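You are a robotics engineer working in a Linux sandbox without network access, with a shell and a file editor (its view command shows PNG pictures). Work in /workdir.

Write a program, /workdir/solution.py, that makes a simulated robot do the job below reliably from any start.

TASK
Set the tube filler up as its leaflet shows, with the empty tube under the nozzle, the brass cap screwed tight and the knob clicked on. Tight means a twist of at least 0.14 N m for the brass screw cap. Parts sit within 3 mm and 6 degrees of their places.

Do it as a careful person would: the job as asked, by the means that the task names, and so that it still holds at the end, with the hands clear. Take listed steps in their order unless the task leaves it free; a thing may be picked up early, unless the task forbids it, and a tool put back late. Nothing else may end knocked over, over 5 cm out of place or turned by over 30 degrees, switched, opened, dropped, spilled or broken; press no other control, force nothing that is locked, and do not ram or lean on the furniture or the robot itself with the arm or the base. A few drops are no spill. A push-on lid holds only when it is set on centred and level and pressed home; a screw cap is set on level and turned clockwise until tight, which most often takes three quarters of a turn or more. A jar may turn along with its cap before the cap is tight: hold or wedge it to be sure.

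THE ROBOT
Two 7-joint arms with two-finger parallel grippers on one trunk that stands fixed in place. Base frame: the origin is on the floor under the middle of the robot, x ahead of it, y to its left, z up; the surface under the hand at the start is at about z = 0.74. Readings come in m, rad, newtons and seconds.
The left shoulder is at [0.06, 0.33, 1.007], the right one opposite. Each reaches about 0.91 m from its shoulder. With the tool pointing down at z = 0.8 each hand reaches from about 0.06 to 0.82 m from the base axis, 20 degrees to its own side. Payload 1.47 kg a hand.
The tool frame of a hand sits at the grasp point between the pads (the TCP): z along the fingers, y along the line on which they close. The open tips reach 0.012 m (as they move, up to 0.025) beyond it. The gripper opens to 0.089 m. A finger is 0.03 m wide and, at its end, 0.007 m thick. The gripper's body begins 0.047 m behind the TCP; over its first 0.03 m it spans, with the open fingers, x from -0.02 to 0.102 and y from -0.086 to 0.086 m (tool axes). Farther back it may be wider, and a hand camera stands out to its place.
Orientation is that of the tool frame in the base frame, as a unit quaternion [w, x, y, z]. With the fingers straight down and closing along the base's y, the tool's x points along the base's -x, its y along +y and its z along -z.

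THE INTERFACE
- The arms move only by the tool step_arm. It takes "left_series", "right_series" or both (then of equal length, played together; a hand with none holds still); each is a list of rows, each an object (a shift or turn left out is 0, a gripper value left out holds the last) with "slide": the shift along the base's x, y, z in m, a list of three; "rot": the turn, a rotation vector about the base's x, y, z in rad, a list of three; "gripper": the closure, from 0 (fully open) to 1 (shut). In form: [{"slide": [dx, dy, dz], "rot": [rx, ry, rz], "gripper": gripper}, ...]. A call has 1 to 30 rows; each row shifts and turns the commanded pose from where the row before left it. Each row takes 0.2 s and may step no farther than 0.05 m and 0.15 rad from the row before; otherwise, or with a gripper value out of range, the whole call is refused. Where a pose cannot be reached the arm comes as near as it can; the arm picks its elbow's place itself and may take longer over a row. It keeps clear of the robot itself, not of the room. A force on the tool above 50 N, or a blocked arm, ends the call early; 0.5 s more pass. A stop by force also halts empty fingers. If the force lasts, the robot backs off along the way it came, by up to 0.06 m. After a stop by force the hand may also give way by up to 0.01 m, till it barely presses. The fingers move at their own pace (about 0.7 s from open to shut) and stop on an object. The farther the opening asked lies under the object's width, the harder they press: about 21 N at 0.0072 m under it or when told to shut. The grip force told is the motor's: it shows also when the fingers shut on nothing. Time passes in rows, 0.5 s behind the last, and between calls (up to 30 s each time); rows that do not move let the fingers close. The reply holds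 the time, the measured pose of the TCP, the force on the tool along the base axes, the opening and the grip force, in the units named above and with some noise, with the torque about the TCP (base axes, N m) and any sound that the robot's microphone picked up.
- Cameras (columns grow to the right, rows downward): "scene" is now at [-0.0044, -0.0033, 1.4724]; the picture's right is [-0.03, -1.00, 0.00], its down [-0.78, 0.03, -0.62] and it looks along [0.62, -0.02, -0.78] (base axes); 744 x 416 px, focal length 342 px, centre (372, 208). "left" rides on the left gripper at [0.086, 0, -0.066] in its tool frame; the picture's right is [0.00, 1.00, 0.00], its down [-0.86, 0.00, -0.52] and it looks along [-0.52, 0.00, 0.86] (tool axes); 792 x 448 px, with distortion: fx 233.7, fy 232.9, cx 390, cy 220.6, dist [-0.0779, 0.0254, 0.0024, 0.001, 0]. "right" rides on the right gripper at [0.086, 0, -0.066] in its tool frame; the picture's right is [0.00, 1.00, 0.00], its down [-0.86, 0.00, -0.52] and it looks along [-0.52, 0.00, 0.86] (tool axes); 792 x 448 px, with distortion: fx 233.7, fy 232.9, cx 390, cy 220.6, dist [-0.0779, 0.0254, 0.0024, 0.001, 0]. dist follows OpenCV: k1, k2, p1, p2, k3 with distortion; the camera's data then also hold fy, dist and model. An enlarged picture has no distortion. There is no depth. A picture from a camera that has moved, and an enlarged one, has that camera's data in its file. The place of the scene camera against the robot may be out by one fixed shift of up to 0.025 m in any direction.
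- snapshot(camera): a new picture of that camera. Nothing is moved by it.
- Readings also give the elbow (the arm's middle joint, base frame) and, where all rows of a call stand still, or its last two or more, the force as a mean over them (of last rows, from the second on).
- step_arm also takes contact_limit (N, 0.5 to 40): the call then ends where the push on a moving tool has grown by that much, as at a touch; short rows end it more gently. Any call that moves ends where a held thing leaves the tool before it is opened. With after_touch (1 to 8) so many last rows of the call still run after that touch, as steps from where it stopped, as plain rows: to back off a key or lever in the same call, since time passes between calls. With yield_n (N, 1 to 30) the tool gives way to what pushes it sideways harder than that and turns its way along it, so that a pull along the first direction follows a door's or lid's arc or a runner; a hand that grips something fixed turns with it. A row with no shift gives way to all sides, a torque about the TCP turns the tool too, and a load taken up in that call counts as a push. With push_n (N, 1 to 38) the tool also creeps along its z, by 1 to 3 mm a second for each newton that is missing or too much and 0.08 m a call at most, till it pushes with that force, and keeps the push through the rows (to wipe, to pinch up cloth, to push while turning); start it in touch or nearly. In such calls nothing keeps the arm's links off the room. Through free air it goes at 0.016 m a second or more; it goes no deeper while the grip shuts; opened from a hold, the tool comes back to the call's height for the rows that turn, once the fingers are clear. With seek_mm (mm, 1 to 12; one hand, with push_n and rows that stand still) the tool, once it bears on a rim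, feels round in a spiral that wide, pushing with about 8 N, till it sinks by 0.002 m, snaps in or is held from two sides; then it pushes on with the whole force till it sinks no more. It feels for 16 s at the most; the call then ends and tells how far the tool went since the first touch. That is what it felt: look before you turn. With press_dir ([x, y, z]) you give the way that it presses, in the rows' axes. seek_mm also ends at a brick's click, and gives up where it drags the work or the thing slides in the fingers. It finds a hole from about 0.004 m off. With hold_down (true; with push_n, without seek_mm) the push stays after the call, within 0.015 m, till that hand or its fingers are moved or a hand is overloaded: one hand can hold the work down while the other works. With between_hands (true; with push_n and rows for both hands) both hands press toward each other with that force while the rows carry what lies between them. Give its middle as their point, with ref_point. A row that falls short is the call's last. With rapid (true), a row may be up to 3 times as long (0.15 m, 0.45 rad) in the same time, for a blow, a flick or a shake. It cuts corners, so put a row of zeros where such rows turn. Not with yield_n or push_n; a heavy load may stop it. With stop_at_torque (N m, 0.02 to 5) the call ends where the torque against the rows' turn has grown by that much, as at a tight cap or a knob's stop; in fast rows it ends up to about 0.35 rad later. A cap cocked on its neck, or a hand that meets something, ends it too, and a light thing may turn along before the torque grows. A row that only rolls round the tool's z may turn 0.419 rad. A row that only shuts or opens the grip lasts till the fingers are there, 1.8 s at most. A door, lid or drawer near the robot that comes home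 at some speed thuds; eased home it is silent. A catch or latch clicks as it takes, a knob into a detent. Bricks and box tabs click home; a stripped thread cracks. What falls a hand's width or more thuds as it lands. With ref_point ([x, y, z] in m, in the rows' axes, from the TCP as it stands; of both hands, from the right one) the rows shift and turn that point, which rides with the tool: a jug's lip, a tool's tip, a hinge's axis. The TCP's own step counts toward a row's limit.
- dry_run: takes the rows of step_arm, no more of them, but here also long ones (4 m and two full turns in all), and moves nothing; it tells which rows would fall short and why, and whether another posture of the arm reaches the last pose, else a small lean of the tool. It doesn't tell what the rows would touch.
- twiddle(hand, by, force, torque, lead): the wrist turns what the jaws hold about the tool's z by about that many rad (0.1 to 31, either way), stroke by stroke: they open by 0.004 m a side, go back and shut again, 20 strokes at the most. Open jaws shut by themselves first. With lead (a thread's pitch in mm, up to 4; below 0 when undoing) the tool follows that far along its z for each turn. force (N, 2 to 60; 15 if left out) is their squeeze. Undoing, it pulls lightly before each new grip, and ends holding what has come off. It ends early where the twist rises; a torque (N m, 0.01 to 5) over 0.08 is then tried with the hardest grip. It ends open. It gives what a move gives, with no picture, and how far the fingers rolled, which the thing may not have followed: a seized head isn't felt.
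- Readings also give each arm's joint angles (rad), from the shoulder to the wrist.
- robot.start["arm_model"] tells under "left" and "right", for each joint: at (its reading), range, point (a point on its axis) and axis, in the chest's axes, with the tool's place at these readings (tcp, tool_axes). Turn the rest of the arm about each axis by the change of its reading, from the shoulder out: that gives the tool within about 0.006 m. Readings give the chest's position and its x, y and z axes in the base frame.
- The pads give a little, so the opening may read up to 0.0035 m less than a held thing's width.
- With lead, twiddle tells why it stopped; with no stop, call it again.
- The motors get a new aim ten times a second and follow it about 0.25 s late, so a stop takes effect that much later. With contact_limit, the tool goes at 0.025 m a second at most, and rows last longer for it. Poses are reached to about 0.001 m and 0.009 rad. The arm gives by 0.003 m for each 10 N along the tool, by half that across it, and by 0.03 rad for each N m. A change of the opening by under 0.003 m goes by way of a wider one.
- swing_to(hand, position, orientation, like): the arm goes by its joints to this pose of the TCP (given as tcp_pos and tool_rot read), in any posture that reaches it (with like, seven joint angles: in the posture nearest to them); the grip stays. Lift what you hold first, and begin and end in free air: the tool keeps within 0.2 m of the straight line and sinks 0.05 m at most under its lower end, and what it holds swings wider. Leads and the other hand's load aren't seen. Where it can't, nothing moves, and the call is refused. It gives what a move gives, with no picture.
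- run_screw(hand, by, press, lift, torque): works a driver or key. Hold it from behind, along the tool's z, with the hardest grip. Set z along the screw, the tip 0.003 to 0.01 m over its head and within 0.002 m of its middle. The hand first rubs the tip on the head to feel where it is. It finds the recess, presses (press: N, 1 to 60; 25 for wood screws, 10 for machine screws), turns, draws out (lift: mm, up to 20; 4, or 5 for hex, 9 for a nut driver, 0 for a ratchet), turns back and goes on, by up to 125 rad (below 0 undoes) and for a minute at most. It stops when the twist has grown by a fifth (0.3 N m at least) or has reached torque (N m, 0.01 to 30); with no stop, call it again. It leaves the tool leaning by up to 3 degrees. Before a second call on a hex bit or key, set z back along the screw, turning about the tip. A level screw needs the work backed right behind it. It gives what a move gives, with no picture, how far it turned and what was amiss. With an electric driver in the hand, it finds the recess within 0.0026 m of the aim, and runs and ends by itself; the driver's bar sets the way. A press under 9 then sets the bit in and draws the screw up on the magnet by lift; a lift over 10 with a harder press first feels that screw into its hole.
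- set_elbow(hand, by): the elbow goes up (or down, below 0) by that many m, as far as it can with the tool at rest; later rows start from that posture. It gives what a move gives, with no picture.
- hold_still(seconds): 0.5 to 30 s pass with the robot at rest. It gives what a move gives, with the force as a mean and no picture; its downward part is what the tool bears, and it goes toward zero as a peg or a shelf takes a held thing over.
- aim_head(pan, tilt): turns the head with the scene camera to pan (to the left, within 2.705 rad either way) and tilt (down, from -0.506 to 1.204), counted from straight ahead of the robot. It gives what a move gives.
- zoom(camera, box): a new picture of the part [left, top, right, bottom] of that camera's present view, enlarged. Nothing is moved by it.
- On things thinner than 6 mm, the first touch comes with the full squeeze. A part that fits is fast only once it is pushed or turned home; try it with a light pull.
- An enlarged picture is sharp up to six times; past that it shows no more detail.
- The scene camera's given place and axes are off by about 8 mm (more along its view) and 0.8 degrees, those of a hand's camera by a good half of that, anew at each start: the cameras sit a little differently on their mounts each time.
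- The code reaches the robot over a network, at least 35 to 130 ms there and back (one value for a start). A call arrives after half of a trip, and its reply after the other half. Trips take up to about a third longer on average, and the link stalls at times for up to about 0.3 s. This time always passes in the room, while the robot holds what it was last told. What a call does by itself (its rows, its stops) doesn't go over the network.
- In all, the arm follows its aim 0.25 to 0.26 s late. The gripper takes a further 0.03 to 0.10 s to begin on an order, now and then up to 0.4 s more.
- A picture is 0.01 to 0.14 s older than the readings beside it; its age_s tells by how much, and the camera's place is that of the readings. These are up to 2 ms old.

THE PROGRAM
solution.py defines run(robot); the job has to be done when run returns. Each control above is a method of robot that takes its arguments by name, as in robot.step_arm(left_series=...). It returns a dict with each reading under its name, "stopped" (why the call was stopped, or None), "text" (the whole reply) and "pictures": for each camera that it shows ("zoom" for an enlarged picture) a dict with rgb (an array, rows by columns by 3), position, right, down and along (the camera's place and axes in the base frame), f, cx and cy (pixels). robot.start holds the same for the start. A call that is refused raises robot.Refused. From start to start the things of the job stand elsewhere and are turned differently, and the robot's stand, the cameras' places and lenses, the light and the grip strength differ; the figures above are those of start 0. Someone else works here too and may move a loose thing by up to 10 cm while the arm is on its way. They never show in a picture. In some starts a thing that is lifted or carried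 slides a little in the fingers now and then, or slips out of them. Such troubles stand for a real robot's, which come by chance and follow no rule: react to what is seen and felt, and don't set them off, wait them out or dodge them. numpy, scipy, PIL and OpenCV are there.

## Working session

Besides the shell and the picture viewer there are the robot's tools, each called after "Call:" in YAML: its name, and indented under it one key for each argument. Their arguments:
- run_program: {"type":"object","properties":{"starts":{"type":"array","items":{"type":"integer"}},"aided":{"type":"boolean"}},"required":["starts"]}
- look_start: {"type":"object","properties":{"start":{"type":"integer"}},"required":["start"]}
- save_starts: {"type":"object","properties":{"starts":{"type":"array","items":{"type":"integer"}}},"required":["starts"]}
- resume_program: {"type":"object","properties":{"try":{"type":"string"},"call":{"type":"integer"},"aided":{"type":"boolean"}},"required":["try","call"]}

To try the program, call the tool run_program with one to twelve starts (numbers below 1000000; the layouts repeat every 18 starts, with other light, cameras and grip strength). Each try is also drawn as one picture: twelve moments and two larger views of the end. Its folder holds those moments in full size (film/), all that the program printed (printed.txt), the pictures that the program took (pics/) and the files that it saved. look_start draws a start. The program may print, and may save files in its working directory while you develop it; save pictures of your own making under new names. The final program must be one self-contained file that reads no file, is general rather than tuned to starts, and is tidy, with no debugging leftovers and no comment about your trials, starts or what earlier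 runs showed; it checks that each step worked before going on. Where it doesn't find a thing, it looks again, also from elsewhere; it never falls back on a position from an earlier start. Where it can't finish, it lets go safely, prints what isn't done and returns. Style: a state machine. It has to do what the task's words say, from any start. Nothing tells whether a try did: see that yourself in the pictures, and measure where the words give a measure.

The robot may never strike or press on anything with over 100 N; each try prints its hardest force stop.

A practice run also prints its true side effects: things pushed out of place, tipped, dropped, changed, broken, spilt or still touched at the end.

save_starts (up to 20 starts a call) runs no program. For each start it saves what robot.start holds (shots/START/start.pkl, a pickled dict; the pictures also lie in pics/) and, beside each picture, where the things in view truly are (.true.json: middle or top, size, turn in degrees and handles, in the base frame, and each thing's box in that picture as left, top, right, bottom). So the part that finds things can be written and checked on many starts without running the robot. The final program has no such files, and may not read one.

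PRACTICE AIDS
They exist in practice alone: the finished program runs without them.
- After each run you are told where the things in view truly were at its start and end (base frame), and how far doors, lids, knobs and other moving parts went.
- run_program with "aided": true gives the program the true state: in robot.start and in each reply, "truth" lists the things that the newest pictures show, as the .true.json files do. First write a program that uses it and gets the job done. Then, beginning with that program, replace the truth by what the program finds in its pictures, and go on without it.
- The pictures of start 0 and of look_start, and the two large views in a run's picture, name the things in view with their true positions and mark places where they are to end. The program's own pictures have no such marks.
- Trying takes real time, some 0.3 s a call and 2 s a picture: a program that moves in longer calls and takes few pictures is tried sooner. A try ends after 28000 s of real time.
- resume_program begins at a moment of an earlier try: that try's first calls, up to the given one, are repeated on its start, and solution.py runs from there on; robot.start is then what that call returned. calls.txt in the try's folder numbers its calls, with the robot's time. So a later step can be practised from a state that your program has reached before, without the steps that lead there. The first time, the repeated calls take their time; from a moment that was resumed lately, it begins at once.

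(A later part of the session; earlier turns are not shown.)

```bash
cd /workdir; cat runs/008_start0/log.txt; ls runs/008_start0 | head -100; wc -l src/*.py dev/e5.py
```

```text
left cal 0.654693872354279 0.6545102937289077 [534.38  46.79 740.5 ]
left cal 0.6057486943968178 0.6207426936012227 [536.83  50.65 741.53]
left cal 0.6937253994250934 0.7672059753207209 [534.85  53.41 741.1 ]
left mount [   2.28    0.8     1.31    2.36    3.75    3.88  533.84   50.13  740.04 3137.03] [0.6590329246540175, 0.6220886350826572, 0.7644991490526005]
right cal 0.6777395295513654 0.7408552794322029 [535.03  48.39 738.26]
right cal 0.7205479363044499 0.8133364218543532 [532.5   49.3  736.96]
right cal 0.6019465831601997 0.7907993431620555 [531.69  51.83 737.62]
right mount [  -0.85    0.55   -2.71    5.04    8.87    5.64  533.92   50.32  739.57 3134.98] [0.7226119014156135, 0.8073400197229388, 0.7917846956432554]
scene [-16.61  17.35 -13.23   0.     0.     0.  ]
===== tube socket 85.1 34.639192545
grasp left [0.68 0.14 0.79] yaw -2.0943951023931957 lean 1.4901161193847656e-08 0.05
hover 0.8629705345319276 [676.33 143.96 739.8 ] [-3.34 -0.89  0.  ] 3dof [0.02 0.02 0.05]
    over 107.9 [676.6 144.2 823.1] F [-0.4, 0.3, -0.2] T [-0.06, -0.02, -0.01] gap 0.0501 0.0 None []
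    down 110.2 [677.  143.  788.4] F [-0.3, 0.8, 0.7] T [0.02, -0.02, 0.02] gap 0.0501 0.0 None []
    miss [ 0.67 -0.96 -0.1 ]
at 0.7408973903427765 [-0.02 -0.1   0.  ] 3dof [-0.06 -0.1  -0.12]
    miss [-0.11  0.24  0.3 ]
    shut 114.2 [676.2 144.1 788.9] F [0.0, 0.2, -1.1] T [0.01, 0.01, -0.01] gap 0.0317 16.9 None []
held 0.6516627649414684 [-0.34  0.14 49.09] plan [ 0.   0.  48.7]
    lifted 116.5 [676.4 144.  838.9] F [0.1, 0.3, -0.6] T [-0.02, -0.02, -0.01] gap 0.0317 17.2 None []
place yaw -2.1026891886605394 11.996087534938086
    above 124.7 [533.7  50.6 821.2] F [0.6, 0.5, -1.2] T [-0.02, -0.02, -0.03] gap 0.0317 17.5 None []
inhand 0.7266099262052398 [ 0.22  0.02 -0.11] [0. 0. 0.]
inhand 0.7257848938309773 [ 0.38 -0.1  -0.22] [0.2  0.12 0.  ]
stack off [-0.03 -0.06  0.09]
    miss [-0.25  0.06 10.9 ]
    pushed 130.4 [533.8  50.5 802.8] F [0.2, 0.2, 0.6] T [0.0, 0.0, -0.01] gap 0.0317 16.7 stopped in row 5 (left hand): the force on the tool changed by as much ["stopped in row 5 (left hand): the force on the tool changed by as much as was asked; the commanded pose now lies on the row's line, as far along as the tool got"]
    rest 131.5 [533.4  50.4 802.9] F [1.4, -0.6, -0.5] T [-0.02, -0.05, 0.0] gap 0.0317 17.0 None []
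FOOT [-0.45 -0.14 14.  ]
    open 132.4 [533.3  50.4 802.9] F [0.1, 0.8, 0.1] T [-0.03, -0.01, 0.01] gap 0.0441 0.1 None []
placed 0.6057043453380296 [-0.34 -0.04 14.19]
===== empty tube 144.8 37.846985512
grasp left [0.49 0.25 0.83] yaw 1.5733776105598039 lean 1.4901161193847656e-08 0.038
hover 0.5614567168655382 [488.94 252.94 743.8 ] [ 1.25 -1.1   0.  ] 3dof [ 0.02 -0.22  0.4 ]
    over 154.5 [488.3 252.7 862.4] F [0.9, 0.5, 1.0] T [0.05, 0.02, 0.01] gap 0.0381 0.1 None []
    down 157.0 [488.5 252.7 826.4] F [0.0, 0.8, 0.0] T [0.02, 0.0, 0.01] gap 0.0381 0.1 None []
    miss [-0.44 -0.24 -0.32]
at 0.6617563844197352 [-0.14 -0.4   0.  ] 3dof [ 0.    0.81 -0.76]
    shut 161.0 [488.6 252.7 825.7] F [-0.3, -0.3, -0.1] T [-0.01, -0.02, -0.02] gap 0.0188 20.8 None []
held 0.28105199563842953 [-0.25  0.03 81.9 ] plan [ 0.    0.   82.92]
    lifted 163.9 [488.9 252.4 900.8] F [0.7, 0.0, 0.2] T [0.0, -0.01, -0.02] gap 0.0188 21.6 None []
place yaw 1.559796960459106 11.99428134047148
    above 173.9 [533.5  50.5 887.7] F [-0.9, -0.2, -0.7] T [0.02, -0.01, 0.03] gap 0.0188 21.7 None []
inhand 0.472576881928809 [ 0.27  0.04 -0.39] [0. 0. 0.]
inhand 0.5053946572609498 [0.04 0.06 0.27] [-0.13  0.28 -0.  ]
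stack off [-0.39 -0.16  0.36]
    miss [ 0.13 -0.78 40.9 ]
    pushed 180.5 [534.4  48.9 858.1] F [-0.6, 0.1, 0.2] T [0.0, 0.02, 0.0] gap 0.0188 20.7 stopped in row 10 (left hand): the force on the tool changed by as muc ["stopped in row 10 (left hand): the force on the tool changed by as much as was asked; the commanded pose now lies on the row's line, as far along as the tool got"]
    rest 181.6 [534.5  48.9 858.3] F [-0.8, -0.5, -0.4] T [0.0, 0.0, 0.02] gap 0.0188 21.0 None []
FOOT [ 0.82 -1.54 36.6 ]
    open 182.5 [534.5  48.9 858.4] F [0.0, -1.4, 0.3] T [0.01, -0.04, -0.01] gap 0.0322 0.0 None []
placed 0.2965843225630202 [ 0.05 -0.2  36.55]
===== yoke 192.8 41.23688649
grasp left [0.59 0.23 0.77] yaw 1.5652759039803754 lean 0.0 0.066
hover 0.8093303774107753 [583.66 227.75 751.8 ] [-1.52 -2.56  0.  ] 3dof [ 0.04  0.05 -0.32]
    over 203.0 [583.  228.3 805.3] F [0.0, 0.7, 0.5] T [-0.02, -0.03, -0.02] gap 0.066 0.1 None []
    down 205.6 [583.8 227.6 770.3] F [0.2, -0.3, -0.4] T [-0.02, -0.01, 0.0] gap 0.066 0.1 None []
    miss [ 0.14 -0.15  0.38]
at 0.7923857977112299 [-0.25  0.4   0.  ] 3dof [-0.  0. -0.]
    miss [ 0.4  -0.65 -0.82]
    shut 209.5 [584.  228.6 769.4] F [0.2, 0.6, -0.1] T [0.02, 0.01, -0.01] gap 0.0479 18.0 None []
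held 0.7989326418570697 [ 0.74  0.36 17.6 ] plan [ 0.    0.   18.12]
    lifted 211.8 [583.2 227.4 818.4] F [-0.9, -0.2, -1.0] T [-0.01, -0.03, 0.0] gap 0.0479 17.2 None []
place yaw 1.566215772896122 11.995285680162283
    above 219.5 [534.2  50.6 889.6] F [-0.1, -0.6, -1.0] T [-0.03, -0.01, -0.06] gap 0.0479 18.0 None []
inhand 0.7497835654094323 [-0.1  -0.01  0.1 ] [0. 0. 0.]
inhand 0.7584704680912936 [-0.32 -0.06  0.52] [-0.17 -0.31  0.02]
stack off [ 0.03 -0.02 -0.08]
    miss [-0.75 -0.07 14.5 ]
    pushed 225.8 [534.   50.3 865.4] F [-0.5, 0.5, -0.3] T [-0.07, -0.01, 0.03] gap 0.0479 17.7 stopped in row 8 (left hand): the force on the tool changed by as much ["stopped in row 8 (left hand): the force on the tool changed by as much as was asked; the commanded pose now lies on the row's line, as far along as the tool got"]
    rest 226.8 [534.1  51.1 865.5] F [-0.3, -0.6, -0.6] T [-0.06, 0.01, 0.01] gap 0.0479 18.4 None []
FOOT [ -0.1    0.13 108.1 ]
    open 227.7 [534.1  51.1 865.4] F [0.7, -0.5, -0.5] T [-0.01, 0.01, -0.03] gap 0.0597 0.2 None []
placed 0.7515484178521596 [  0.06   0.15 107.68]
===== brass nozzle 238.2 43.326785536
grasp left [0.64 0.08 0.79] yaw -2.3561944901923457 lean 0.0 0.07
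hover 0.8888249875068936 [635.67  83.33 739.8 ] [-1.66 -0.46  0.  ] 3dof [0.06 0.08 0.26]
    over 251.2 [635.6  82.9 823.7] F [-0.3, -0.2, -1.5] T [0.01, -0.01, -0.02] gap 0.0698 0.1 None []
    down 253.7 [636.   84.3 787.5] F [-0.3, 0.3, 0.5] T [0.05, 0.0, 0.05] gap 0.0698 0.0 None []
    miss [ 0.33  0.97 -0.86]
at 0.7670029440409291 [0.01 0.15 0.  ] 3dof [0.22 0.2  0.4 ]
    miss [-0.37  0.22  0.14]
    shut 258.0 [635.2  83.8 788.5] F [1.1, -0.4, 0.3] T [-0.04, -0.02, 0.01] gap 0.0521 18.4 None []
held 0.7609898064116958 [-0.08  0.19 48.7 ] plan [ 0.    0.   48.56]
    lifted 260.3 [635.7  83.7 837.2] F [-0.8, -0.4, -3.4] T [-0.02, -0.02, -0.01] gap 0.0521 18.2 None []
place yaw -1.5758865740451053 7.62527168724489
    above 267.8 [533.5  49.6 916.8] F [0.6, 1.1, -1.7] T [0.0, 0.0, -0.02] gap 0.0521 18.0 None []
inhand 0.8056608653588234 [ 0.19 -0.01 -0.29] [0. 0. 0.]
inhand 0.8112097403362286 [-0.07 -0.25 -0.19] [ 0.37 -0.25  0.  ]
stack off [ 0.04  0.27 -0.52]
    miss [ 0.32 -0.84 28.3 ]
    pushed 275.2 [534.   49.8 878.5] F [0.4, 0.1, -2.6] T [-0.02, 0.0, -0.05] gap 0.0521 17.9 stopped in row 13 (left hand): the force on the tool changed by as muc ["stopped in row 13 (left hand): the force on the tool changed by as much as was asked; the commanded pose now lies on the row's line, as far along as the tool got"]
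    rest 276.3 [534.2  49.7 878.7] F [-0.2, 0.0, -2.4] T [-0.03, 0.01, 0.0] gap 0.0521 18.5 None []
FOOT [ 0.85 -0.41 90.2 ]
    open 277.2 [533.5  49.2 878.7] F [-1.5, 0.7, -0.3] T [0.01, 0.04, 0.0] gap 0.0642 0.1 None []
placed 0.8201845106926722 [ 0.54 -0.08 90.19]
===== steel barrel 290.7 47.314689287
grasp right [ 0.73 -0.08  0.8 ] yaw 2.617993877991494 lean 0.1500000000000003 0.064
hover 0.5505622574558796 [724.93 -78.94 739.8 ] [-3.43  2.49  0.  ] 3dof [ 0.24 -0.19  0.86]
    over 302.6 [721.  -77.6 835.6] F [-0.1, 0.3, -0.1] T [-0.01, 0.0, 0.01] gap 0.0638 0.0 None []
    down 304.9 [725.6 -78.9 801.3] F [0.5, -0.4, -0.1] T [0.01, -0.02, 0.0] gap 0.0638 0.0 None []
    miss [-0.15  0.52  0.12]
at 0.6371376354402294 [-0.31 -0.53  0.  ] 3dof [ 0.39 -0.12  0.43]
    miss [ 0.25 -0.05  0.12]
    shut 309.1 [725.7 -79.9 801.4] F [0.3, 0.0, -0.2] T [0.02, 0.0, -0.01] gap 0.0458 18.6 None []
held 0.6894633295969395 [-10.06   0.22  60.78] plan [-10.11   0.    60.55]
    lifted 311.2 [720.2 -77.1 848.5] F [-0.2, 0.0, -3.5] T [-0.02, -0.07, 0.01] gap 0.0458 18.7 None []
place yaw 2.6125763443480756 11.994723047744062
    above 320.4 [535.5  50.1 944.4] F [-0.2, -0.1, -2.3] T [0.01, 0.01, 0.02] gap 0.0458 18.2 None []
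inhand 0.7674774246918077 [ 0.16 -0.03 -0.24] [0. 0. 0.]
inhand 0.7673915230655479 [ 0.08 -0.11 -0.33] [ 0.14 -0.27  0.02]
stack off [ 0.05 -0.11 -0.37]
    miss [-0.2  -0.54 11.3 ]
    pushed 326.8 [534.7  49.  923.4] F [0.0, -0.7, -1.6] T [-0.04, 0.03, 0.01] gap 0.0458 18.7 stopped in row 7 (right hand): the force on the tool changed by as muc ["stopped in row 7 (right hand): the force on the tool changed by as much as was asked; the commanded pose now lies on the row's line, as far along as the tool got"]
    rest 327.8 [534.9  49.1 923.7] F [0.1, 0.1, -2.8] T [0.0, -0.01, 0.02] gap 0.0458 18.5 None []
FOOT [ -0.27  -0.93 122.31]
    open 328.9 [534.9  49.2 923.9] F [0.4, 0.6, 0.5] T [0.01, 0.0, -0.02] gap 0.0576 0.0 None []
placed 0.49463872149571153 [  0.21  -0.67 122.8 ]
===== piston 339.7 50.852965165
grasp right [ 0.42 -0.16  0.82] yaw -1.3089969389957476 lean nan 0.03
hover 0.746610353956157 [ 427.73 -157.17  739.8 ] [3.63 1.91 0.  ] 3dof [ 0.04 -0.09 -0.23]
    over 350.6 [ 428.1 -156.8  858.3] F [1.3, -0.2, 0.7] T [-0.02, 0.01, -0.02] gap 0.0298 0.1 None []
    down 353.1 [ 427.9 -157.1  823.2] F [-0.3, 1.1, -0.9] T [0.0, -0.03, -0.03] gap 0.0298 0.0 None []
    miss [0.17 0.07 0.33]
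at 0.7250189046111887 [ 0.07 -0.27  0.  ] 3dof [ 0.07 -0.19 -0.35]
    miss [-0.01  0.44 -0.47]
    shut 357.4 [ 427.8 -157.   822.4] F [0.0, -0.3, 0.8] T [0.0, 0.01, 0.0] gap 0.0118 16.5 None []
held 0.7179370956379686 [-0.74 -0.09 82.59] plan [ 0.    0.   83.06]
    lifted 359.7 [ 427.5 -156.6  873.4] F [0.2, -0.2, -1.7] T [-0.01, 0.02, 0.05] gap 0.0118 16.5 None []
place yaw -1.3125828314879708 3.403833172994246
    above 367.9 [ 533.4   51.  1018.2] F [-0.5, -0.9, -1.5] T [0.01, 0.03, 0.0] gap 0.0118 16.2 None []
inhand 0.7018125295343677 [ 0.04  0.07 -0.05] [0. 0. 0.]
inhand 0.7483583032310641 [ 0.13  0.   -0.51] [ 0.27 -0.49  0.  ]
stack off [-0.2   1.12 -0.16]
    miss [ 0.86  0.03 56.8 ]
    pushed 377.5 [534.1  50.2 953.3] F [0.1, 0.4, -1.0] T [0.02, 0.0, -0.02] gap 0.0118 16.6 stopped in row 22 (right hand): the force on the tool changed by as mu ["stopped in row 22 (right hand): the force on the tool changed by as much as was asked; the commanded pose now lies on the row's line, as far along as the tool got"]
    rest 378.6 [534.1  50.2 953.3] F [-0.4, -0.2, 0.0] T [-0.01, 0.0, 0.0] gap 0.0118 16.0 None []
FOOT [  0.36  -0.17 130.9 ]
    open 379.5 [534.1  50.2 953.3] F [0.4, 0.4, -0.1] T [-0.03, 0.0, 0.04] gap 0.0245 0.0 None []
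placed 0.5274276844517825 [  0.63   0.09 130.66]
===== brass screw cap 389.6 55.417576866
grasp right [ 0.42 -0.03  0.76] yaw -1.0471975511965985 lean 0.0 0.074
hover 0.7736032920226323 [420.45 -31.96 739.8 ] [2.88 0.48 0.  ] 3dof [-0.    0.01  0.03]
    over 401.6 [420.1 -31.7 799.5] F [0.5, 0.0, 0.4] T [-0.02, -0.02, -0.01] gap 0.0733 0.1 None []
    down 404.2 [420.5 -31.5 764.6] F [0.0, -0.3, 0.7] T [0.04, 0.01, -0.02] gap 0.0733 0.1 None []
    miss [0.05 0.46 0.3 ]
at 0.6885274666655344 [-0.02  0.43  0.  ] 3dof [ 0.07 -0.12 -0.14]
    shut 407.7 [420.3 -31.6 764.5] F [-0.5, 0.3, 0.1] T [0.0, 0.03, -0.02] gap 0.056 19.1 None []
held 0.6762196220329574 [ 0.02  0.28 24.7 ] plan [ 0.   0.  24.5]
    lifted 409.9 [419.7 -31.7 814.6] F [0.4, 0.5, -1.3] T [0.0, -0.03, -0.01] gap 0.056 18.7 None []
place yaw -1.0545427952661286 10.885762475200716
    above 417.7 [533.8  49.6 989.6] F [0.7, 0.1, -0.1] T [-0.02, 0.02, 0.0] gap 0.056 19.1 None []
inhand 0.5683689839559838 [-0.07  0.    0.08] [0. 0. 0.]
inhand 0.565445920012799 [ 0.07 -0.02 -0.02] [0.16 0.18 0.  ]
stack off [-0.56  0.74  0.02]
    miss [-1.36  0.69 40.5 ]
    pushed 425.9 [532.9  49.9 943.6] F [0.3, 0.1, 0.3] T [0.02, 0.02, 0.02] gap 0.056 18.7 stopped in row 15 (right hand): the force on the tool changed by as mu ["stopped in row 15 (right hand): the force on the tool changed by as much as was asked; the commanded pose now lies on the row's line, as far along as the tool got"]
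    rest 426.9 [532.9  49.9 943.6] F [-0.6, 0.3, 0.1] T [-0.05, 0.04, 0.02] gap 0.056 19.3 None []
FOOT [ -0.64  -0.18 179.1 ]
calls.txt
film
film.png
log.txt
pics
printed.txt
solution.py
v001_survey.pkl
v001_survey.png
v002_cal.pkl
v002_cal.png
v003_cal.pkl
v003_cal.png
v004_cal.pkl
v004_cal.png
v005_cal.pkl
v005_cal.png
v006_cal.pkl
v006_cal.png
v007_cal.pkl
v007_cal.png
v008_survey.pkl
v008_survey.png
v009_hover_tube_socket.pkl
v009_hover_tube_socket.png
v010_down_tube_socket.pkl
v010_down_tube_socket.png
v011_shut_tube_socket.pkl
v011_shut_tube_socket.png
v012_above_tube_socket.pkl
v012_above_tube_socket.png
v013_placed_tube_socket.pkl
v013_placed_tube_socket.png
v014_hover_empty_tube.pkl
v014_hover_empty_tube.png
v015_down_empty_tube.pkl
v015_down_empty_tube.png
v016_shut_empty_tube.pkl
v016_shut_empty_tube.png
v017_above_empty_tube.pkl
v017_above_empty_tube.png
v018_placed_empty_tube.pkl
v018_placed_empty_tube.png
v019_hover_yoke.pkl
v019_hover_yoke.png
v020_down_yoke.pkl
v020_down_yoke.png
v021_shut_yoke.pkl
v021_shut_yoke.png
v022_above_yoke.pkl
v022_above_yoke.png
v023_placed_yoke.pkl
v023_placed_yoke.png
v024_hover_brass_nozzle.pkl
v024_hover_brass_nozzle.png
v025_down_brass_nozzle.pkl
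v025_down_brass_nozzle.png
v026_shut_brass_nozzle.pkl
v026_shut_brass_nozzle.png
v027_above_brass_nozzle.pkl
v027_above_brass_nozzle.png
v028_placed_brass_nozzle.pkl
v028_placed_brass_nozzle.png
v029_hover_steel_barrel.pkl
v029_hover_steel_barrel.png
v030_down_steel_barrel.pkl
v030_down_steel_barrel.png
v031_shut_steel_barrel.pkl
v031_shut_steel_barrel.png
v032_above_steel_barrel.pkl
v032_above_steel_barrel.png
v033_placed_steel_barrel.pkl
v033_placed_steel_barrel.png
v034_hover_piston.pkl
v034_hover_piston.png
v035_down_piston.pkl
v035_down_piston.png
v036_shut_piston.pkl
v036_shut_piston.png
v037_above_piston.pkl
v037_above_piston.png
v038_placed_piston.pkl
v038_placed_piston.png
v039_hover_brass_screw_cap.pkl
v039_hover_brass_screw_cap.png
v040_down_brass_screw_cap.pkl
v040_down_brass_screw_cap.png
v041_shut_brass_screw_cap.pkl
v041_shut_brass_screw_cap.png
v042_above_brass_screw_cap.pkl
v042_above_brass_screw_cap.png
  257 src/a_head.py
  211 src/b_vision.py
  188 src/c_motion.py
  160 src/d_plan.py
  118 dev/e5.py
  934 total
```

```bash
cd /workdir; cat src/a_head.py src/b_vision.py
```

```text
"""Sets the tube filler up as its leaflet shows.

The order is: socket, tube, yoke, nozzle, barrel, piston, screw cap, knob. Things are found by
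matching their outlines to the edges in the pictures, and the cameras are calibrated on the
filler's base. A state machine (Job) takes each part from finding it to checking it in its place.
A pose is a pair (position, rotation matrix) in the base frame; shapes are given in mm.
"""
from dataclasses import dataclass, field

import cv2
import numpy as np
from scipy.spatial.transform import Rotation

MM = 1e-3
UP = np.array([0.0, 0.0, 1.0])
TABLE_Z = 0.74
WORK_AREA = (0.22, 0.90), (-0.46, 0.52)
SIDE = {"left": 1, "right": -1}
FULL_GAP = 0.089


# ---------------------------------------------------------------- geometry

def turn(vector):
    return Rotation.from_rotvec(vector).as_matrix()


def spin(angle):
    return turn(UP * angle)


def rotvec(matrix):
    return Rotation.from_matrix(matrix).as_rotvec()


def unit(v):
    v = np.asarray(v, float)
    return v / (np.linalg.norm(v, axis=-1, keepdims=True) + 1e-12)


def length(v):
    return float(np.linalg.norm(v))


def ramp(x, zero, one):
    return np.clip((x - zero) / (one - zero), 0, 1)


def compose(a, b):
    return a[0] + a[1] @ b[0], a[1] @ b[1]


def invert(a):
    return -a[1].T @ a[0], a[1].T


def shifted(pose, by):
    return pose[0] + by, pose[1]


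def tilt_of(pose):
    return float(np.arccos(np.clip(pose[1][2, 2], -1, 1)))


def yaw_of(matrix):
    return float(np.arctan2(matrix[1, 0], matrix[0, 0]))


def wrap(angle):
    return (angle + np.pi) % (2 * np.pi) - np.pi


DOWN = np.diag([-1.0, 1.0, -1.0])
HAND_CAMERA = np.array([0.086, 0.0, -0.066]), turn([0, -0.5463, 0]) @ spin(np.pi / 2)


class Lathe:
    """A turned solid: its outline (r, z) from the foot up, and further circles on its faces.

    The outline's corners listed in faint show no usable edge."""

    def __init__(self, outline, marks=(), at=(0, 0), faint=()):
        self.r, self.z = np.array(outline, float).T * MM
        self.z = self.z + np.arange(len(self.z)) * 1e-9
        self.circles = np.array([c for i, c in enumerate(outline) if i not in faint] + list(marks)) * MM
        self.at = np.array([at[0], at[1], 0]) * MM

    def inside(self, points, grow):
        p = points - self.at
        radii = [np.interp(p[..., 2] + s * grow, self.z, self.r, left=-1, right=-1) for s in (1, -1)]
        radius = np.minimum(*radii) if grow < 0 else np.maximum(*radii)
        return np.hypot(p[..., 0], p[..., 1]) < radius + grow

    def edges(self, eye, n):
        """Points and tangents of the circles, and of the contour as seen from eye."""
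        eye = eye - self.at
        a = np.arange(n) * 2 * np.pi / n
        ring = np.c_[np.cos(a), np.sin(a), 0 * a]
        points, tangents, valid = [], [], []
        for r, z in self.circles:
            every = 1 if r > 8 * MM else 2
            points.append(r * ring[::every] + UP * z)
            tangents.append(np.cross(UP, ring[::every]))
            valid.append(np.ones(len(points[-1]), bool))
        for r0, z0, r1, z1 in zip(self.r, self.z, self.r[1:], self.z[1:]):
            count = int(min(z1 - z0, 0.06) / 0.1 * n)
            c = (r0 + (r1 - r0) / (z1 - z0) * (eye[2] - z0)) / max(np.hypot(eye[0], eye[1]), 1e-6)
            for s in (1, -1) if count else ():
                b = np.arctan2(eye[1], eye[0]) + s * np.arccos(np.clip(c, -1, 1))
                p0, p1 = (np.array([r * np.cos(b), r * np.sin(b), z]) for r, z in ((r0, z0), (r1, z1)))
                points.append(p0 + (np.arange(count)[:, None] + 0.5) / count * (p1 - p0))
                tangents.append(np.tile(unit(p1 - p0), (count, 1)))
                valid.append(np.full(count, abs(c) < 1))
        return np.vstack(points) + self.at, np.vstack(tangents), np.concatenate(valid)

    def skin(self):
        """Points all over the surface, a few mm apart."""
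        r, z = np.r_[0, self.r, 0], np.r_[self.z[0], self.z, self.z[-1]]
        rings = []
        for i in range(len(r) - 1):
            for t in np.arange(0, 1, 4 * MM / max(np.hypot(r[i + 1] - r[i], z[i + 1] - z[i]), 4 * MM)):
                radius = r[i] + t * (r[i + 1] - r[i])
                a = np.linspace(0, 2 * np.pi, int(radius * 1800) + 1, endpoint=False)
                rings.append(np.c_[radius * np.cos(a), radius * np.sin(a), 0 * a + z[i] + t * (z[i + 1] - z[i])])
        return np.vstack(rings) + self.at


class Block:
    """A box between two corners, with circles (x, y, r) on its top."""

    def __init__(self, low, high, marks=(), foot_shows=True):
        self.low, self.high = np.minimum(low, high) * MM, np.maximum(low, high) * MM
        self.marks = np.array(marks, float).reshape(-1, 3) * MM
        self.levels = (self.high[2], self.low[2]) if foot_shows else (self.high[2],)

    def inside(self, points, grow):
        return np.all((points > self.low - grow) & (points < self.high + grow), axis=-1)

    def distance(self, points):
        d = np.maximum(self.low - points, points - self.high)
        return np.linalg.norm(np.maximum(d, 0), axis=-1) + np.minimum(d.max(axis=-1), 0)

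    def corners(self):
        return np.stack(np.meshgrid(*zip(self.low, self.high)), -1).reshape(-1, 3)

    def edges(self, eye, n):
        points, tangents = [], []
        t = np.linspace(0.06, 0.94, n // 2)
        for z in self.levels:
            for i in (0, 1):
                for side in (self.low, self.high):
                    p = np.full((len(t), 3), z)
                    p[:, i] = self.low[i] + t * (self.high[i] - self.low[i])
                    p[:, 1 - i] = side[1 - i]
                    points.append(p)
                    tangents.append(np.tile(np.eye(3)[i], (len(t), 1)))
        a = np.arange(n // 2) * 4 * np.pi / n
        for x, y, r in self.marks:
            points.append(np.c_[x + r * np.cos(a), y + r * np.sin(a), self.high[2] + 0 * a])
            tangents.append(np.c_[-np.sin(a), np.cos(a), 0 * a])
        points = np.vstack(points)
        return points, np.vstack(tangents), np.ones(len(points), bool)

    def skin(self):
        axes = [np.linspace(a, b, int((b - a) / (4 * MM)) + 2) for a, b in zip(self.low, self.high)]
        points = np.stack(np.meshgrid(*axes), -1).reshape(-1, 3)
        return points[~self.inside(points, -1e-6)]


def edges(solids, pose, eye, n):
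    p, R = pose
    points, tangents, valid = (np.concatenate(x) for x in zip(*(s.edges((eye - p) @ R, n) for s in solids)))
    return points @ R.T + p, tangents @ R.T, valid


SIGHT_STEPS = np.r_[np.arange(0.5, 8, 0.5), np.arange(8, 200, 3.0)] * MM


def hidden(points, eye, solids, pose, grow):
    """Which points lie behind these solids, as seen from eye."""
    p, R = pose
    points, eye = (points - p) @ R, (eye - p) @ R
    steps = np.minimum(SIGHT_STEPS, np.linalg.norm(eye - points, axis=1, keepdims=True) - 0.03)
    rays = points[:, None] + unit(eye - points)[:, None] * steps[..., None]
    return np.any([s.inside(rays, grow).any(axis=1) for s in solids], axis=0)


def finger_reach(gap):
    """How far the finger tips lie beyond the TCP at this opening."""
    return float(np.interp(gap / MM, [10, 32, 46, 56, 70, 89], [25.1, 24.7, 23.4, 22.0, 18.8, 12.0])) * MM


def fingers(gap):
    """The two fingers with their links, in the tool frame."""
    y, tip = gap / 2 / MM, finger_reach(gap) / MM
    return [Block((-x, s * y0, tip - z0), (x, s * y1, tip - z1)) for s in (1, -1) for x, y0, y1, z0, z1 in (
        (15, y, y + 7, 7, 0), (15, y, y + 13, 42, 7), (10, y, y + 22, 56, 40), (8, y, y + 43, 92, 52))]


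HAND_BODY = [Block((-22, -50, -100), (22, 50, -47)), Block((-36, -50, -160), (36, 50, -100)),
             Block((-42, -42, -300), (42, 42, -160))]
CAMERA_BODY = [Block((70, -16, -108), (118, 16, -60)), Block((25, -8, -140), (90, 8, -85))]


# ---------------------------------------------------------------- the kit

@dataclass(eq=False)
class Thing:
    """A shape, with z up from its foot. For the parts to be fitted, heights in mm:

    width: across the grip; tips: of the finger tips above the foot;
    entry, seat: of the foot above the base's foot where it can first touch, and when home."""
    name: str
    colour: str
    solids: list
    width: float = 0
    tips: float = 0
    entry: float = 0
    seat: float = 0
    skin: np.ndarray = field(init=False)
    core: np.ndarray = field(init=False)

    def __post_init__(self):
        self.width, self.tips, self.entry, self.seat = (
            v * MM for v in (self.width, self.tips, self.entry, self.seat))
        self.skin = np.vstack([s.skin() for s in self.solids])
        self.height = float(self.skin[:, 2].max())
        self.radius = float(np.linalg.norm(self.skin[:, :2], axis=1).max())
        self.round = isinstance(self.solids[0], Lathe)
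        points = np.random.default_rng(0).uniform(self.skin.min(0), self.skin.max(0), (4000, 3))
        self.core = points[self.solids[0].inside(points, -1.5 * MM)][:24]


POSTS = [Lathe([(7, 12), (7, 108), (4, 108), (4, 119), (3, 120)], at=(0, y), faint=(0, 2, 3)) for y in (55, -55)]
BASE = Thing("base", "red", [Block((-49.8, -79.8, 0), (49.8, 79.8, 11.7), foot_shows=False),
                             Lathe([(21.7, 12), (21.7, 20)], [(16.7, 20)], faint=(0,)), *POSTS])
RACK = Thing("rack", "wood", [Block((-21.8, -57.8, 0), (21.8, 57.8, 33.6), [(0, -28, 12.8), (0, 32, 11)])])
SOCKET = Thing("tube socket", "black", [Lathe([(15, 0), (16, 1), (16, 40.8), (15, 42)], [(11.1, 42)], faint=(0,))],
               width=32, tips=24, entry=20, seat=12)
TUBE = Thing("empty tube", "pale", [Lathe([(7.2, 0), (7.2, 11), (6, 12), (10, 16), (10, 82)], faint=(1, 2))],
             width=20, tips=58, entry=54, seat=16)
YOKE = Thing("yoke", "red", [Block((-24, -68, 0), (24, 68, 8), [(0, 55, 4.5), (0, -55, 4.5), (0, 0, 12.5)])],
             width=48, tips=-5, entry=120, seat=108)
NOZZLE = Thing("brass nozzle", "brass", [Lathe(
    [(3, 0), (4.5, 14), (12, 18.5), (12, 26), (26, 26), (26, 32), (19.65, 32), (19.65, 39.3), (18.3, 40.6)],
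    faint=(1, 3))], width=52, tips=26, entry=116, seat=90)
BARREL = Thing("steel barrel", "pale", [Lathe([(23, 0), (23, 62)], [(20.4, 62)])],
               width=46, tips=36, entry=131, seat=122)
PISTON = Thing("piston", "pale", [Lathe(
    [(18.6, 0), (19.6, 1), (19.6, 13), (18.6, 14), (6, 14), (6, 81), (4.8, 82)], faint=(0, 3))],
    width=12, tips=58, entry=184, seat=130.6)
CAP = Thing("brass screw cap", "brass", [Lathe([(27.8, 0), (27.8, 13.8), (26.9, 14.9)], [(6.4, 14.9)], faint=(1,))],
            width=56, tips=2.5, entry=213, seat=176)
KNOB = Thing("palm knob", "black", [Lathe([(11, 0), (11, 7.2), (18, 12), (18, 20.9), (15, 24)], faint=(1,))],
             width=36, tips=9, entry=213, seat=200)
PARTS = [SOCKET, TUBE, YOKE, NOZZLE, BARREL, PISTON, CAP, KNOB]


# ---------------------------------------------------------------- seeing

class View:
    """An enlarged picture with its camera's pose. mount corrects that pose (shift and turn)."""

    def __init__(self, picture, pose, mount, blockers=()):
        self.rgb = picture["rgb"]
        self.f = picture["f"]
        self.centre = np.array([picture["cx"], picture["cy"]]) - 0.5
        self.given = pose
        self.blockers = list(blockers)
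        self.cache = {}
        self.remount(mount)

    def remount(self, mount):
        self.eye, self.R = compose(self.given, (mount[:3], turn(mount[3:])))

    def project(self, points):
        v = (points - self.eye) @ self.R
        return v[..., :2] / np.maximum(v[..., 2:], 1e-3) * self.f + self.centre

    def on_plane(self, uv, z):
        rays = np.c_[(uv - self.centre) / self.f, np.ones(len(uv))] @ self.R.T
        return self.eye + rays * (z - self.eye[2]) / np.minimum(rays[:, 2:], -1e-3)

    def pixel_size(self, point):
        return max(float((point - self.eye) @ self.R[:, 2]), 0.02) / self.f

    def shows(self, uv):
        h, w = self.rgb.shape[:2]
        return np.all((uv > 3) & (uv < (w - 4, h - 4)), axis=-1)

    def blocked(self, points, blockers=()):
        out = ~self.shows(self.project(points))
        for solids, pose in self.blockers + list(blockers):
            if not out.all():
                out[~out] = hidden(points[~out], self.eye, solids, pose, 0.7 * MM)
        return out

    def normals(self, points, tangents):
        uv = self.project(points)
        t = unit(self.project(points + tangents * 1e-4) - uv)
        return uv, np.stack([-t[..., 1], t[..., 0]], -1)

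    @staticmethod
    def sample(image, uv):
        uv = uv.astype(np.float32)
        return cv2.remap(image, uv[..., 0], uv[..., 1], cv2.INTER_LINEAR)

    def gradient(self):
        if "gradient" not in self.cache:
            image = cv2.GaussianBlur(np.log(self.rgb.astype(np.float32) + 40), (0, 0), 1.0)
            self.cache["gradient"] = [cv2.Sobel(image, cv2.CV_32F, d, 1 - d, ksize=1, scale=1.25) for d in (1, 0)]
        return self.cache["gradient"]

    def grain(self, blur):
        """For each pixel, the direction of the edge nearby as (cos, sin) of twice its angle."""
        if blur not in self.cache:
            gx, gy = self.gradient()
            xx, yy, xy = ((a * b).mean(-1) for a, b in ((gx, gx), (gy, gy), (gx, gy)))
            floor = 0.03 ** 2 + 4 * float(np.percentile(xx + yy, 30))
            tensor = np.dstack([xx - yy, 2 * xy]) / (xx + yy + floor)[..., None]
            self.cache[blur] = cv2.GaussianBlur(tensor.astype(np.float32), (0, 0), blur)
        return self.cache[blur]

    def colour(self, name):
        """For each pixel, how well it fits the named colour (0 to 1)."""
        if name not in self.cache:
            r, g, b = np.moveaxis(cv2.GaussianBlur(self.rgb.astype(np.float32) + 6, (0, 0), 1.0), -1, 0)
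            light = (r + g + b) / np.percentile(r + g + b, 80)
            warm, ruddy, green = np.log(r / b), np.log(r * b / g ** 2), np.log(g ** 2 / (r * b))
            grey = ramp(warm, 0.45, 0.25) * ramp(warm, -0.7, -0.5) * ramp(green, 0.35, 0.2)
            maps = {"red": ramp(warm, 0.2, 0.4) * ramp(ruddy, 0.2, 0.4),
                    "brass": ramp(warm, 0.5, 0.8) * ramp(green, 0.1, 0.3),
                    "wood": ramp(warm, 0.2, 0.35) * ramp(ruddy, 0.3, 0.15) * ramp(green, 0.5, 0.3),
                    "black": ramp(light, 0.72, 0.55) * grey,
                    "pale": ramp(light, 0.25, 0.4) * np.maximum(grey, 0.6 * ramp(warm, -0.5, -0.3)),
                    "bench": np.maximum(ramp(light, 0.45, 0.55) * grey, ramp(green, 0.2, 0.3) * ramp(warm, 0.1, 0))}
            self.cache.update({k: v.astype(np.float32) for k, v in maps.items()})
        return self.cache[name]

    def nearest_edges(self, uv, normal, reach):
        """For each point, the edge across its normal that lies near and is clear; and its weight."""
        s = np.arange(-np.ceil(reach) - 1, np.ceil(reach) + 1.1, 0.5)
        gx, gy = (self.sample(g, uv[:, None] + normal[:, None] * s[:, None]) for g in self.gradient())
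        g = np.sqrt(((gx * normal[:, :1, None] + gy * normal[:, 1:, None]) ** 2).mean(-1))
        peak = (g[:, 1:-1] >= g[:, :-2]) & (g[:, 1:-1] > g[:, 2:])
        k = (peak * np.minimum(g[:, 1:-1], 0.25) * np.exp(-1.5 * (s[1:-1] / reach) ** 2)).argmax(1) + 1
        i = np.arange(len(k))
        a, b, c = g[i, k - 1], g[i, k], g[i, k + 1]
        offset = s[k] + 0.25 * np.clip((a - c) / np.minimum(a - 2 * b + c, -1e-9), -1, 1)
        return uv + normal * offset[:, None], ramp(b, 0.02, 0.12) * peak[i, k - 1]


def outline(view, thing, pose, n, blockers=()):
    """The thing's edge points and tangents, and which of them the view shows."""
    points, tangents, seen = edges(thing.solids, pose, view.eye, n)
    seen &= ~hidden(points, view.eye, thing.solids, pose, -0.15 * MM)
    seen[seen] = ~view.blocked(points[seen], blockers)
    return points, tangents, seen


def fit(scene, x, spread, reaches):
    """Adjusts x until the outlines lie on the pictures' edges.

    scene(x) lists (view, thing, pose, blockers); spread is how far each x may be off;
    reaches are the search widths in pixels, one for each round."""
    x, spread = np.array(x, float), np.array(spread, float)
    first = x.copy()
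    for reach in reaches:
        matches = []
        for view, thing, pose, blockers in scene(x):
            points, tangents, seen = outline(view, thing, pose, 48, blockers)
            uv, normal = view.normals(points[seen], tangents[seen])
            matches.append((seen, normal, *(view.nearest_edges(uv, normal, reach) if len(uv) else (uv, uv[:, 0]))))

        def misses(y):
            return np.concatenate([
                ((view.project(edges(thing.solids, pose, view.eye, 48)[0][seen]) - target) * normal).sum(1)
                for (view, thing, pose, _), (seen, normal, target, _) in zip(scene(y), matches)])

        miss = misses(x)
        slope = np.stack([(misses(x + 1e-3 * spread * e) - miss) / 1e-3 for e in np.eye(len(x))], 1)
        clear = np.concatenate([m[3] for m in matches])
        step = np.zeros(len(x))
        for _ in range(6):
            w = 0.2 * clear / (1 + ((miss + slope @ step) / (0.45 * reach)) ** 2) ** 2
            step = -np.linalg.solve(slope.T @ (slope * w[:, None]) + np.eye(len(x)),
                                    slope.T @ (w * miss) + (x - first) / spread)
        x = x + step * spread
    return x


def scores(view, thing, pose, shifts, grid, blockers=()):
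    """How well (0 to 1) the picture fits the thing at pose, shifted by each of shifts (grid apart)."""
    points, tangents, seen = outline(view, thing, pose, 32, blockers)
    core = thing.core @ pose[1].T + pose[0]
    free = ~view.blocked(core, blockers)
    if seen.sum() < 12 or free.sum() < 2:
        return np.zeros(len(shifts))
    normal = view.normals(points[seen], tangents[seen])[1]
    wanted = np.c_[normal[:, 0] ** 2 - normal[:, 1] ** 2, 2 * normal[:, 0] * normal[:, 1]]
    blur = float(np.clip(round(0.7 * grid / view.pixel_size(pose[0])) / 2, 0.5, 8))
    edge = (view.sample(view.grain(blur), view.project(points[seen] + shifts[:, None])) * wanted).sum(-1).mean(1)
    tint = view.sample(view.colour(thing.colour), view.project(core[free] + shifts[:, None])).mean(1)
    whole = (~hidden(points, view.eye, thing.solids, pose, -0.15 * MM)).sum()
    return edge * tint * ramp(seen.sum() / whole, 0.05, 0.45)


def score(view, thing, pose, blockers=()):
    return float(scores(view, thing, pose, np.zeros((1, 3)), 0, blockers)[0])


def lattice(x_range, y_range, grid):
    x, y = np.meshgrid(*(np.arange(a, b + 1e-9, grid) for a, b in (x_range, y_range)))
    return np.c_[x.ravel(), y.ravel(), np.zeros(x.size)]


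def around(point, by):
    return (point[0] - by, point[0] + by), (point[1] - by, point[1] + by)


def settle(view, thing, pose, spread, span, blockers=()):
    """The pose nearby that fits best. spread: for shifts along and turns about the base's axes."""
    free = np.flatnonzero(spread)
    pivot = pose[0] + pose[1][:, 2] * thing.height / 2

    def moved(x):
        d = np.zeros(6)
        d[free] = x
        return pivot + d[:3] + turn(d[3:]) @ (pose[0] - pivot), turn(d[3:]) @ pose[1]

    wide = max(span / view.pixel_size(pivot), 3)
    reaches = np.r_[np.geomspace(wide, 2, 3 + int(np.log2(wide))), 1.5]
    return moved(fit(lambda x: [(view, thing, moved(x), blockers)], np.zeros(len(free)),
                     np.array(spread)[free], reaches))


def search(view, thing, stances, area, keep=3, grid=3 * MM):
    """The best (score, pose) for the thing anywhere in area; stances are poses at x = y = 0."""
    cells = lattice(*area, grid)
    tile = 0.2 * length(view.eye - cells.mean(0) - UP * TABLE_Z)
    hits = []
    for stance in stances:
        core = thing.core[:6] @ stance[1].T + stance[0]
        tint = np.concatenate([view.sample(view.colour(thing.colour), view.project(core + part[:, None])).mean(1)
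                               for part in np.array_split(cells, len(cells) // 30000 + 1)])
        likely = cells[tint > 0.35]
        tiles = np.floor(likely[:, :2] / tile) @ (1, 1000)
        for t in np.unique(tiles):
            group = likely[tiles == t]
            middle = group.mean(0)
            s = scores(view, thing, shifted(stance, middle), group - middle, grid)
            for _ in range(2):
                best = group[s.argmax()]
                hits.append((s.max(), shifted(stance, best)))
                s[np.linalg.norm(group - best, axis=1) < 0.02] = -1
    found, tried = [], []
    for rough, pose in sorted(hits, key=lambda h: -h[0]):
        if len(tried) >= 2 * keep + 2 or rough < 0.08:
            break
        if all(length(pose[0] - p) > 0.008 or length(pose[1][:, 2] - R[:, 2]) > 0.4 for p, R in tried):
            tried.append(pose)
            fine = lattice(*around((0, 0), grid), grid / 4)
            pose = shifted(pose, fine[scores(view, thing, pose, fine, grid / 4).argmax()])
            turns = not thing.round or abs(pose[1][2, 2]) < 0.99
            pose = settle(view, thing, pose, [2 * MM, 2 * MM, 0, 0, 0, 0.1 * turns], (1 + 2 * turns) * MM)
            found.append((score(view, thing, pose), pose))
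    return sorted(found, key=lambda h: -h[0])[:keep]
```

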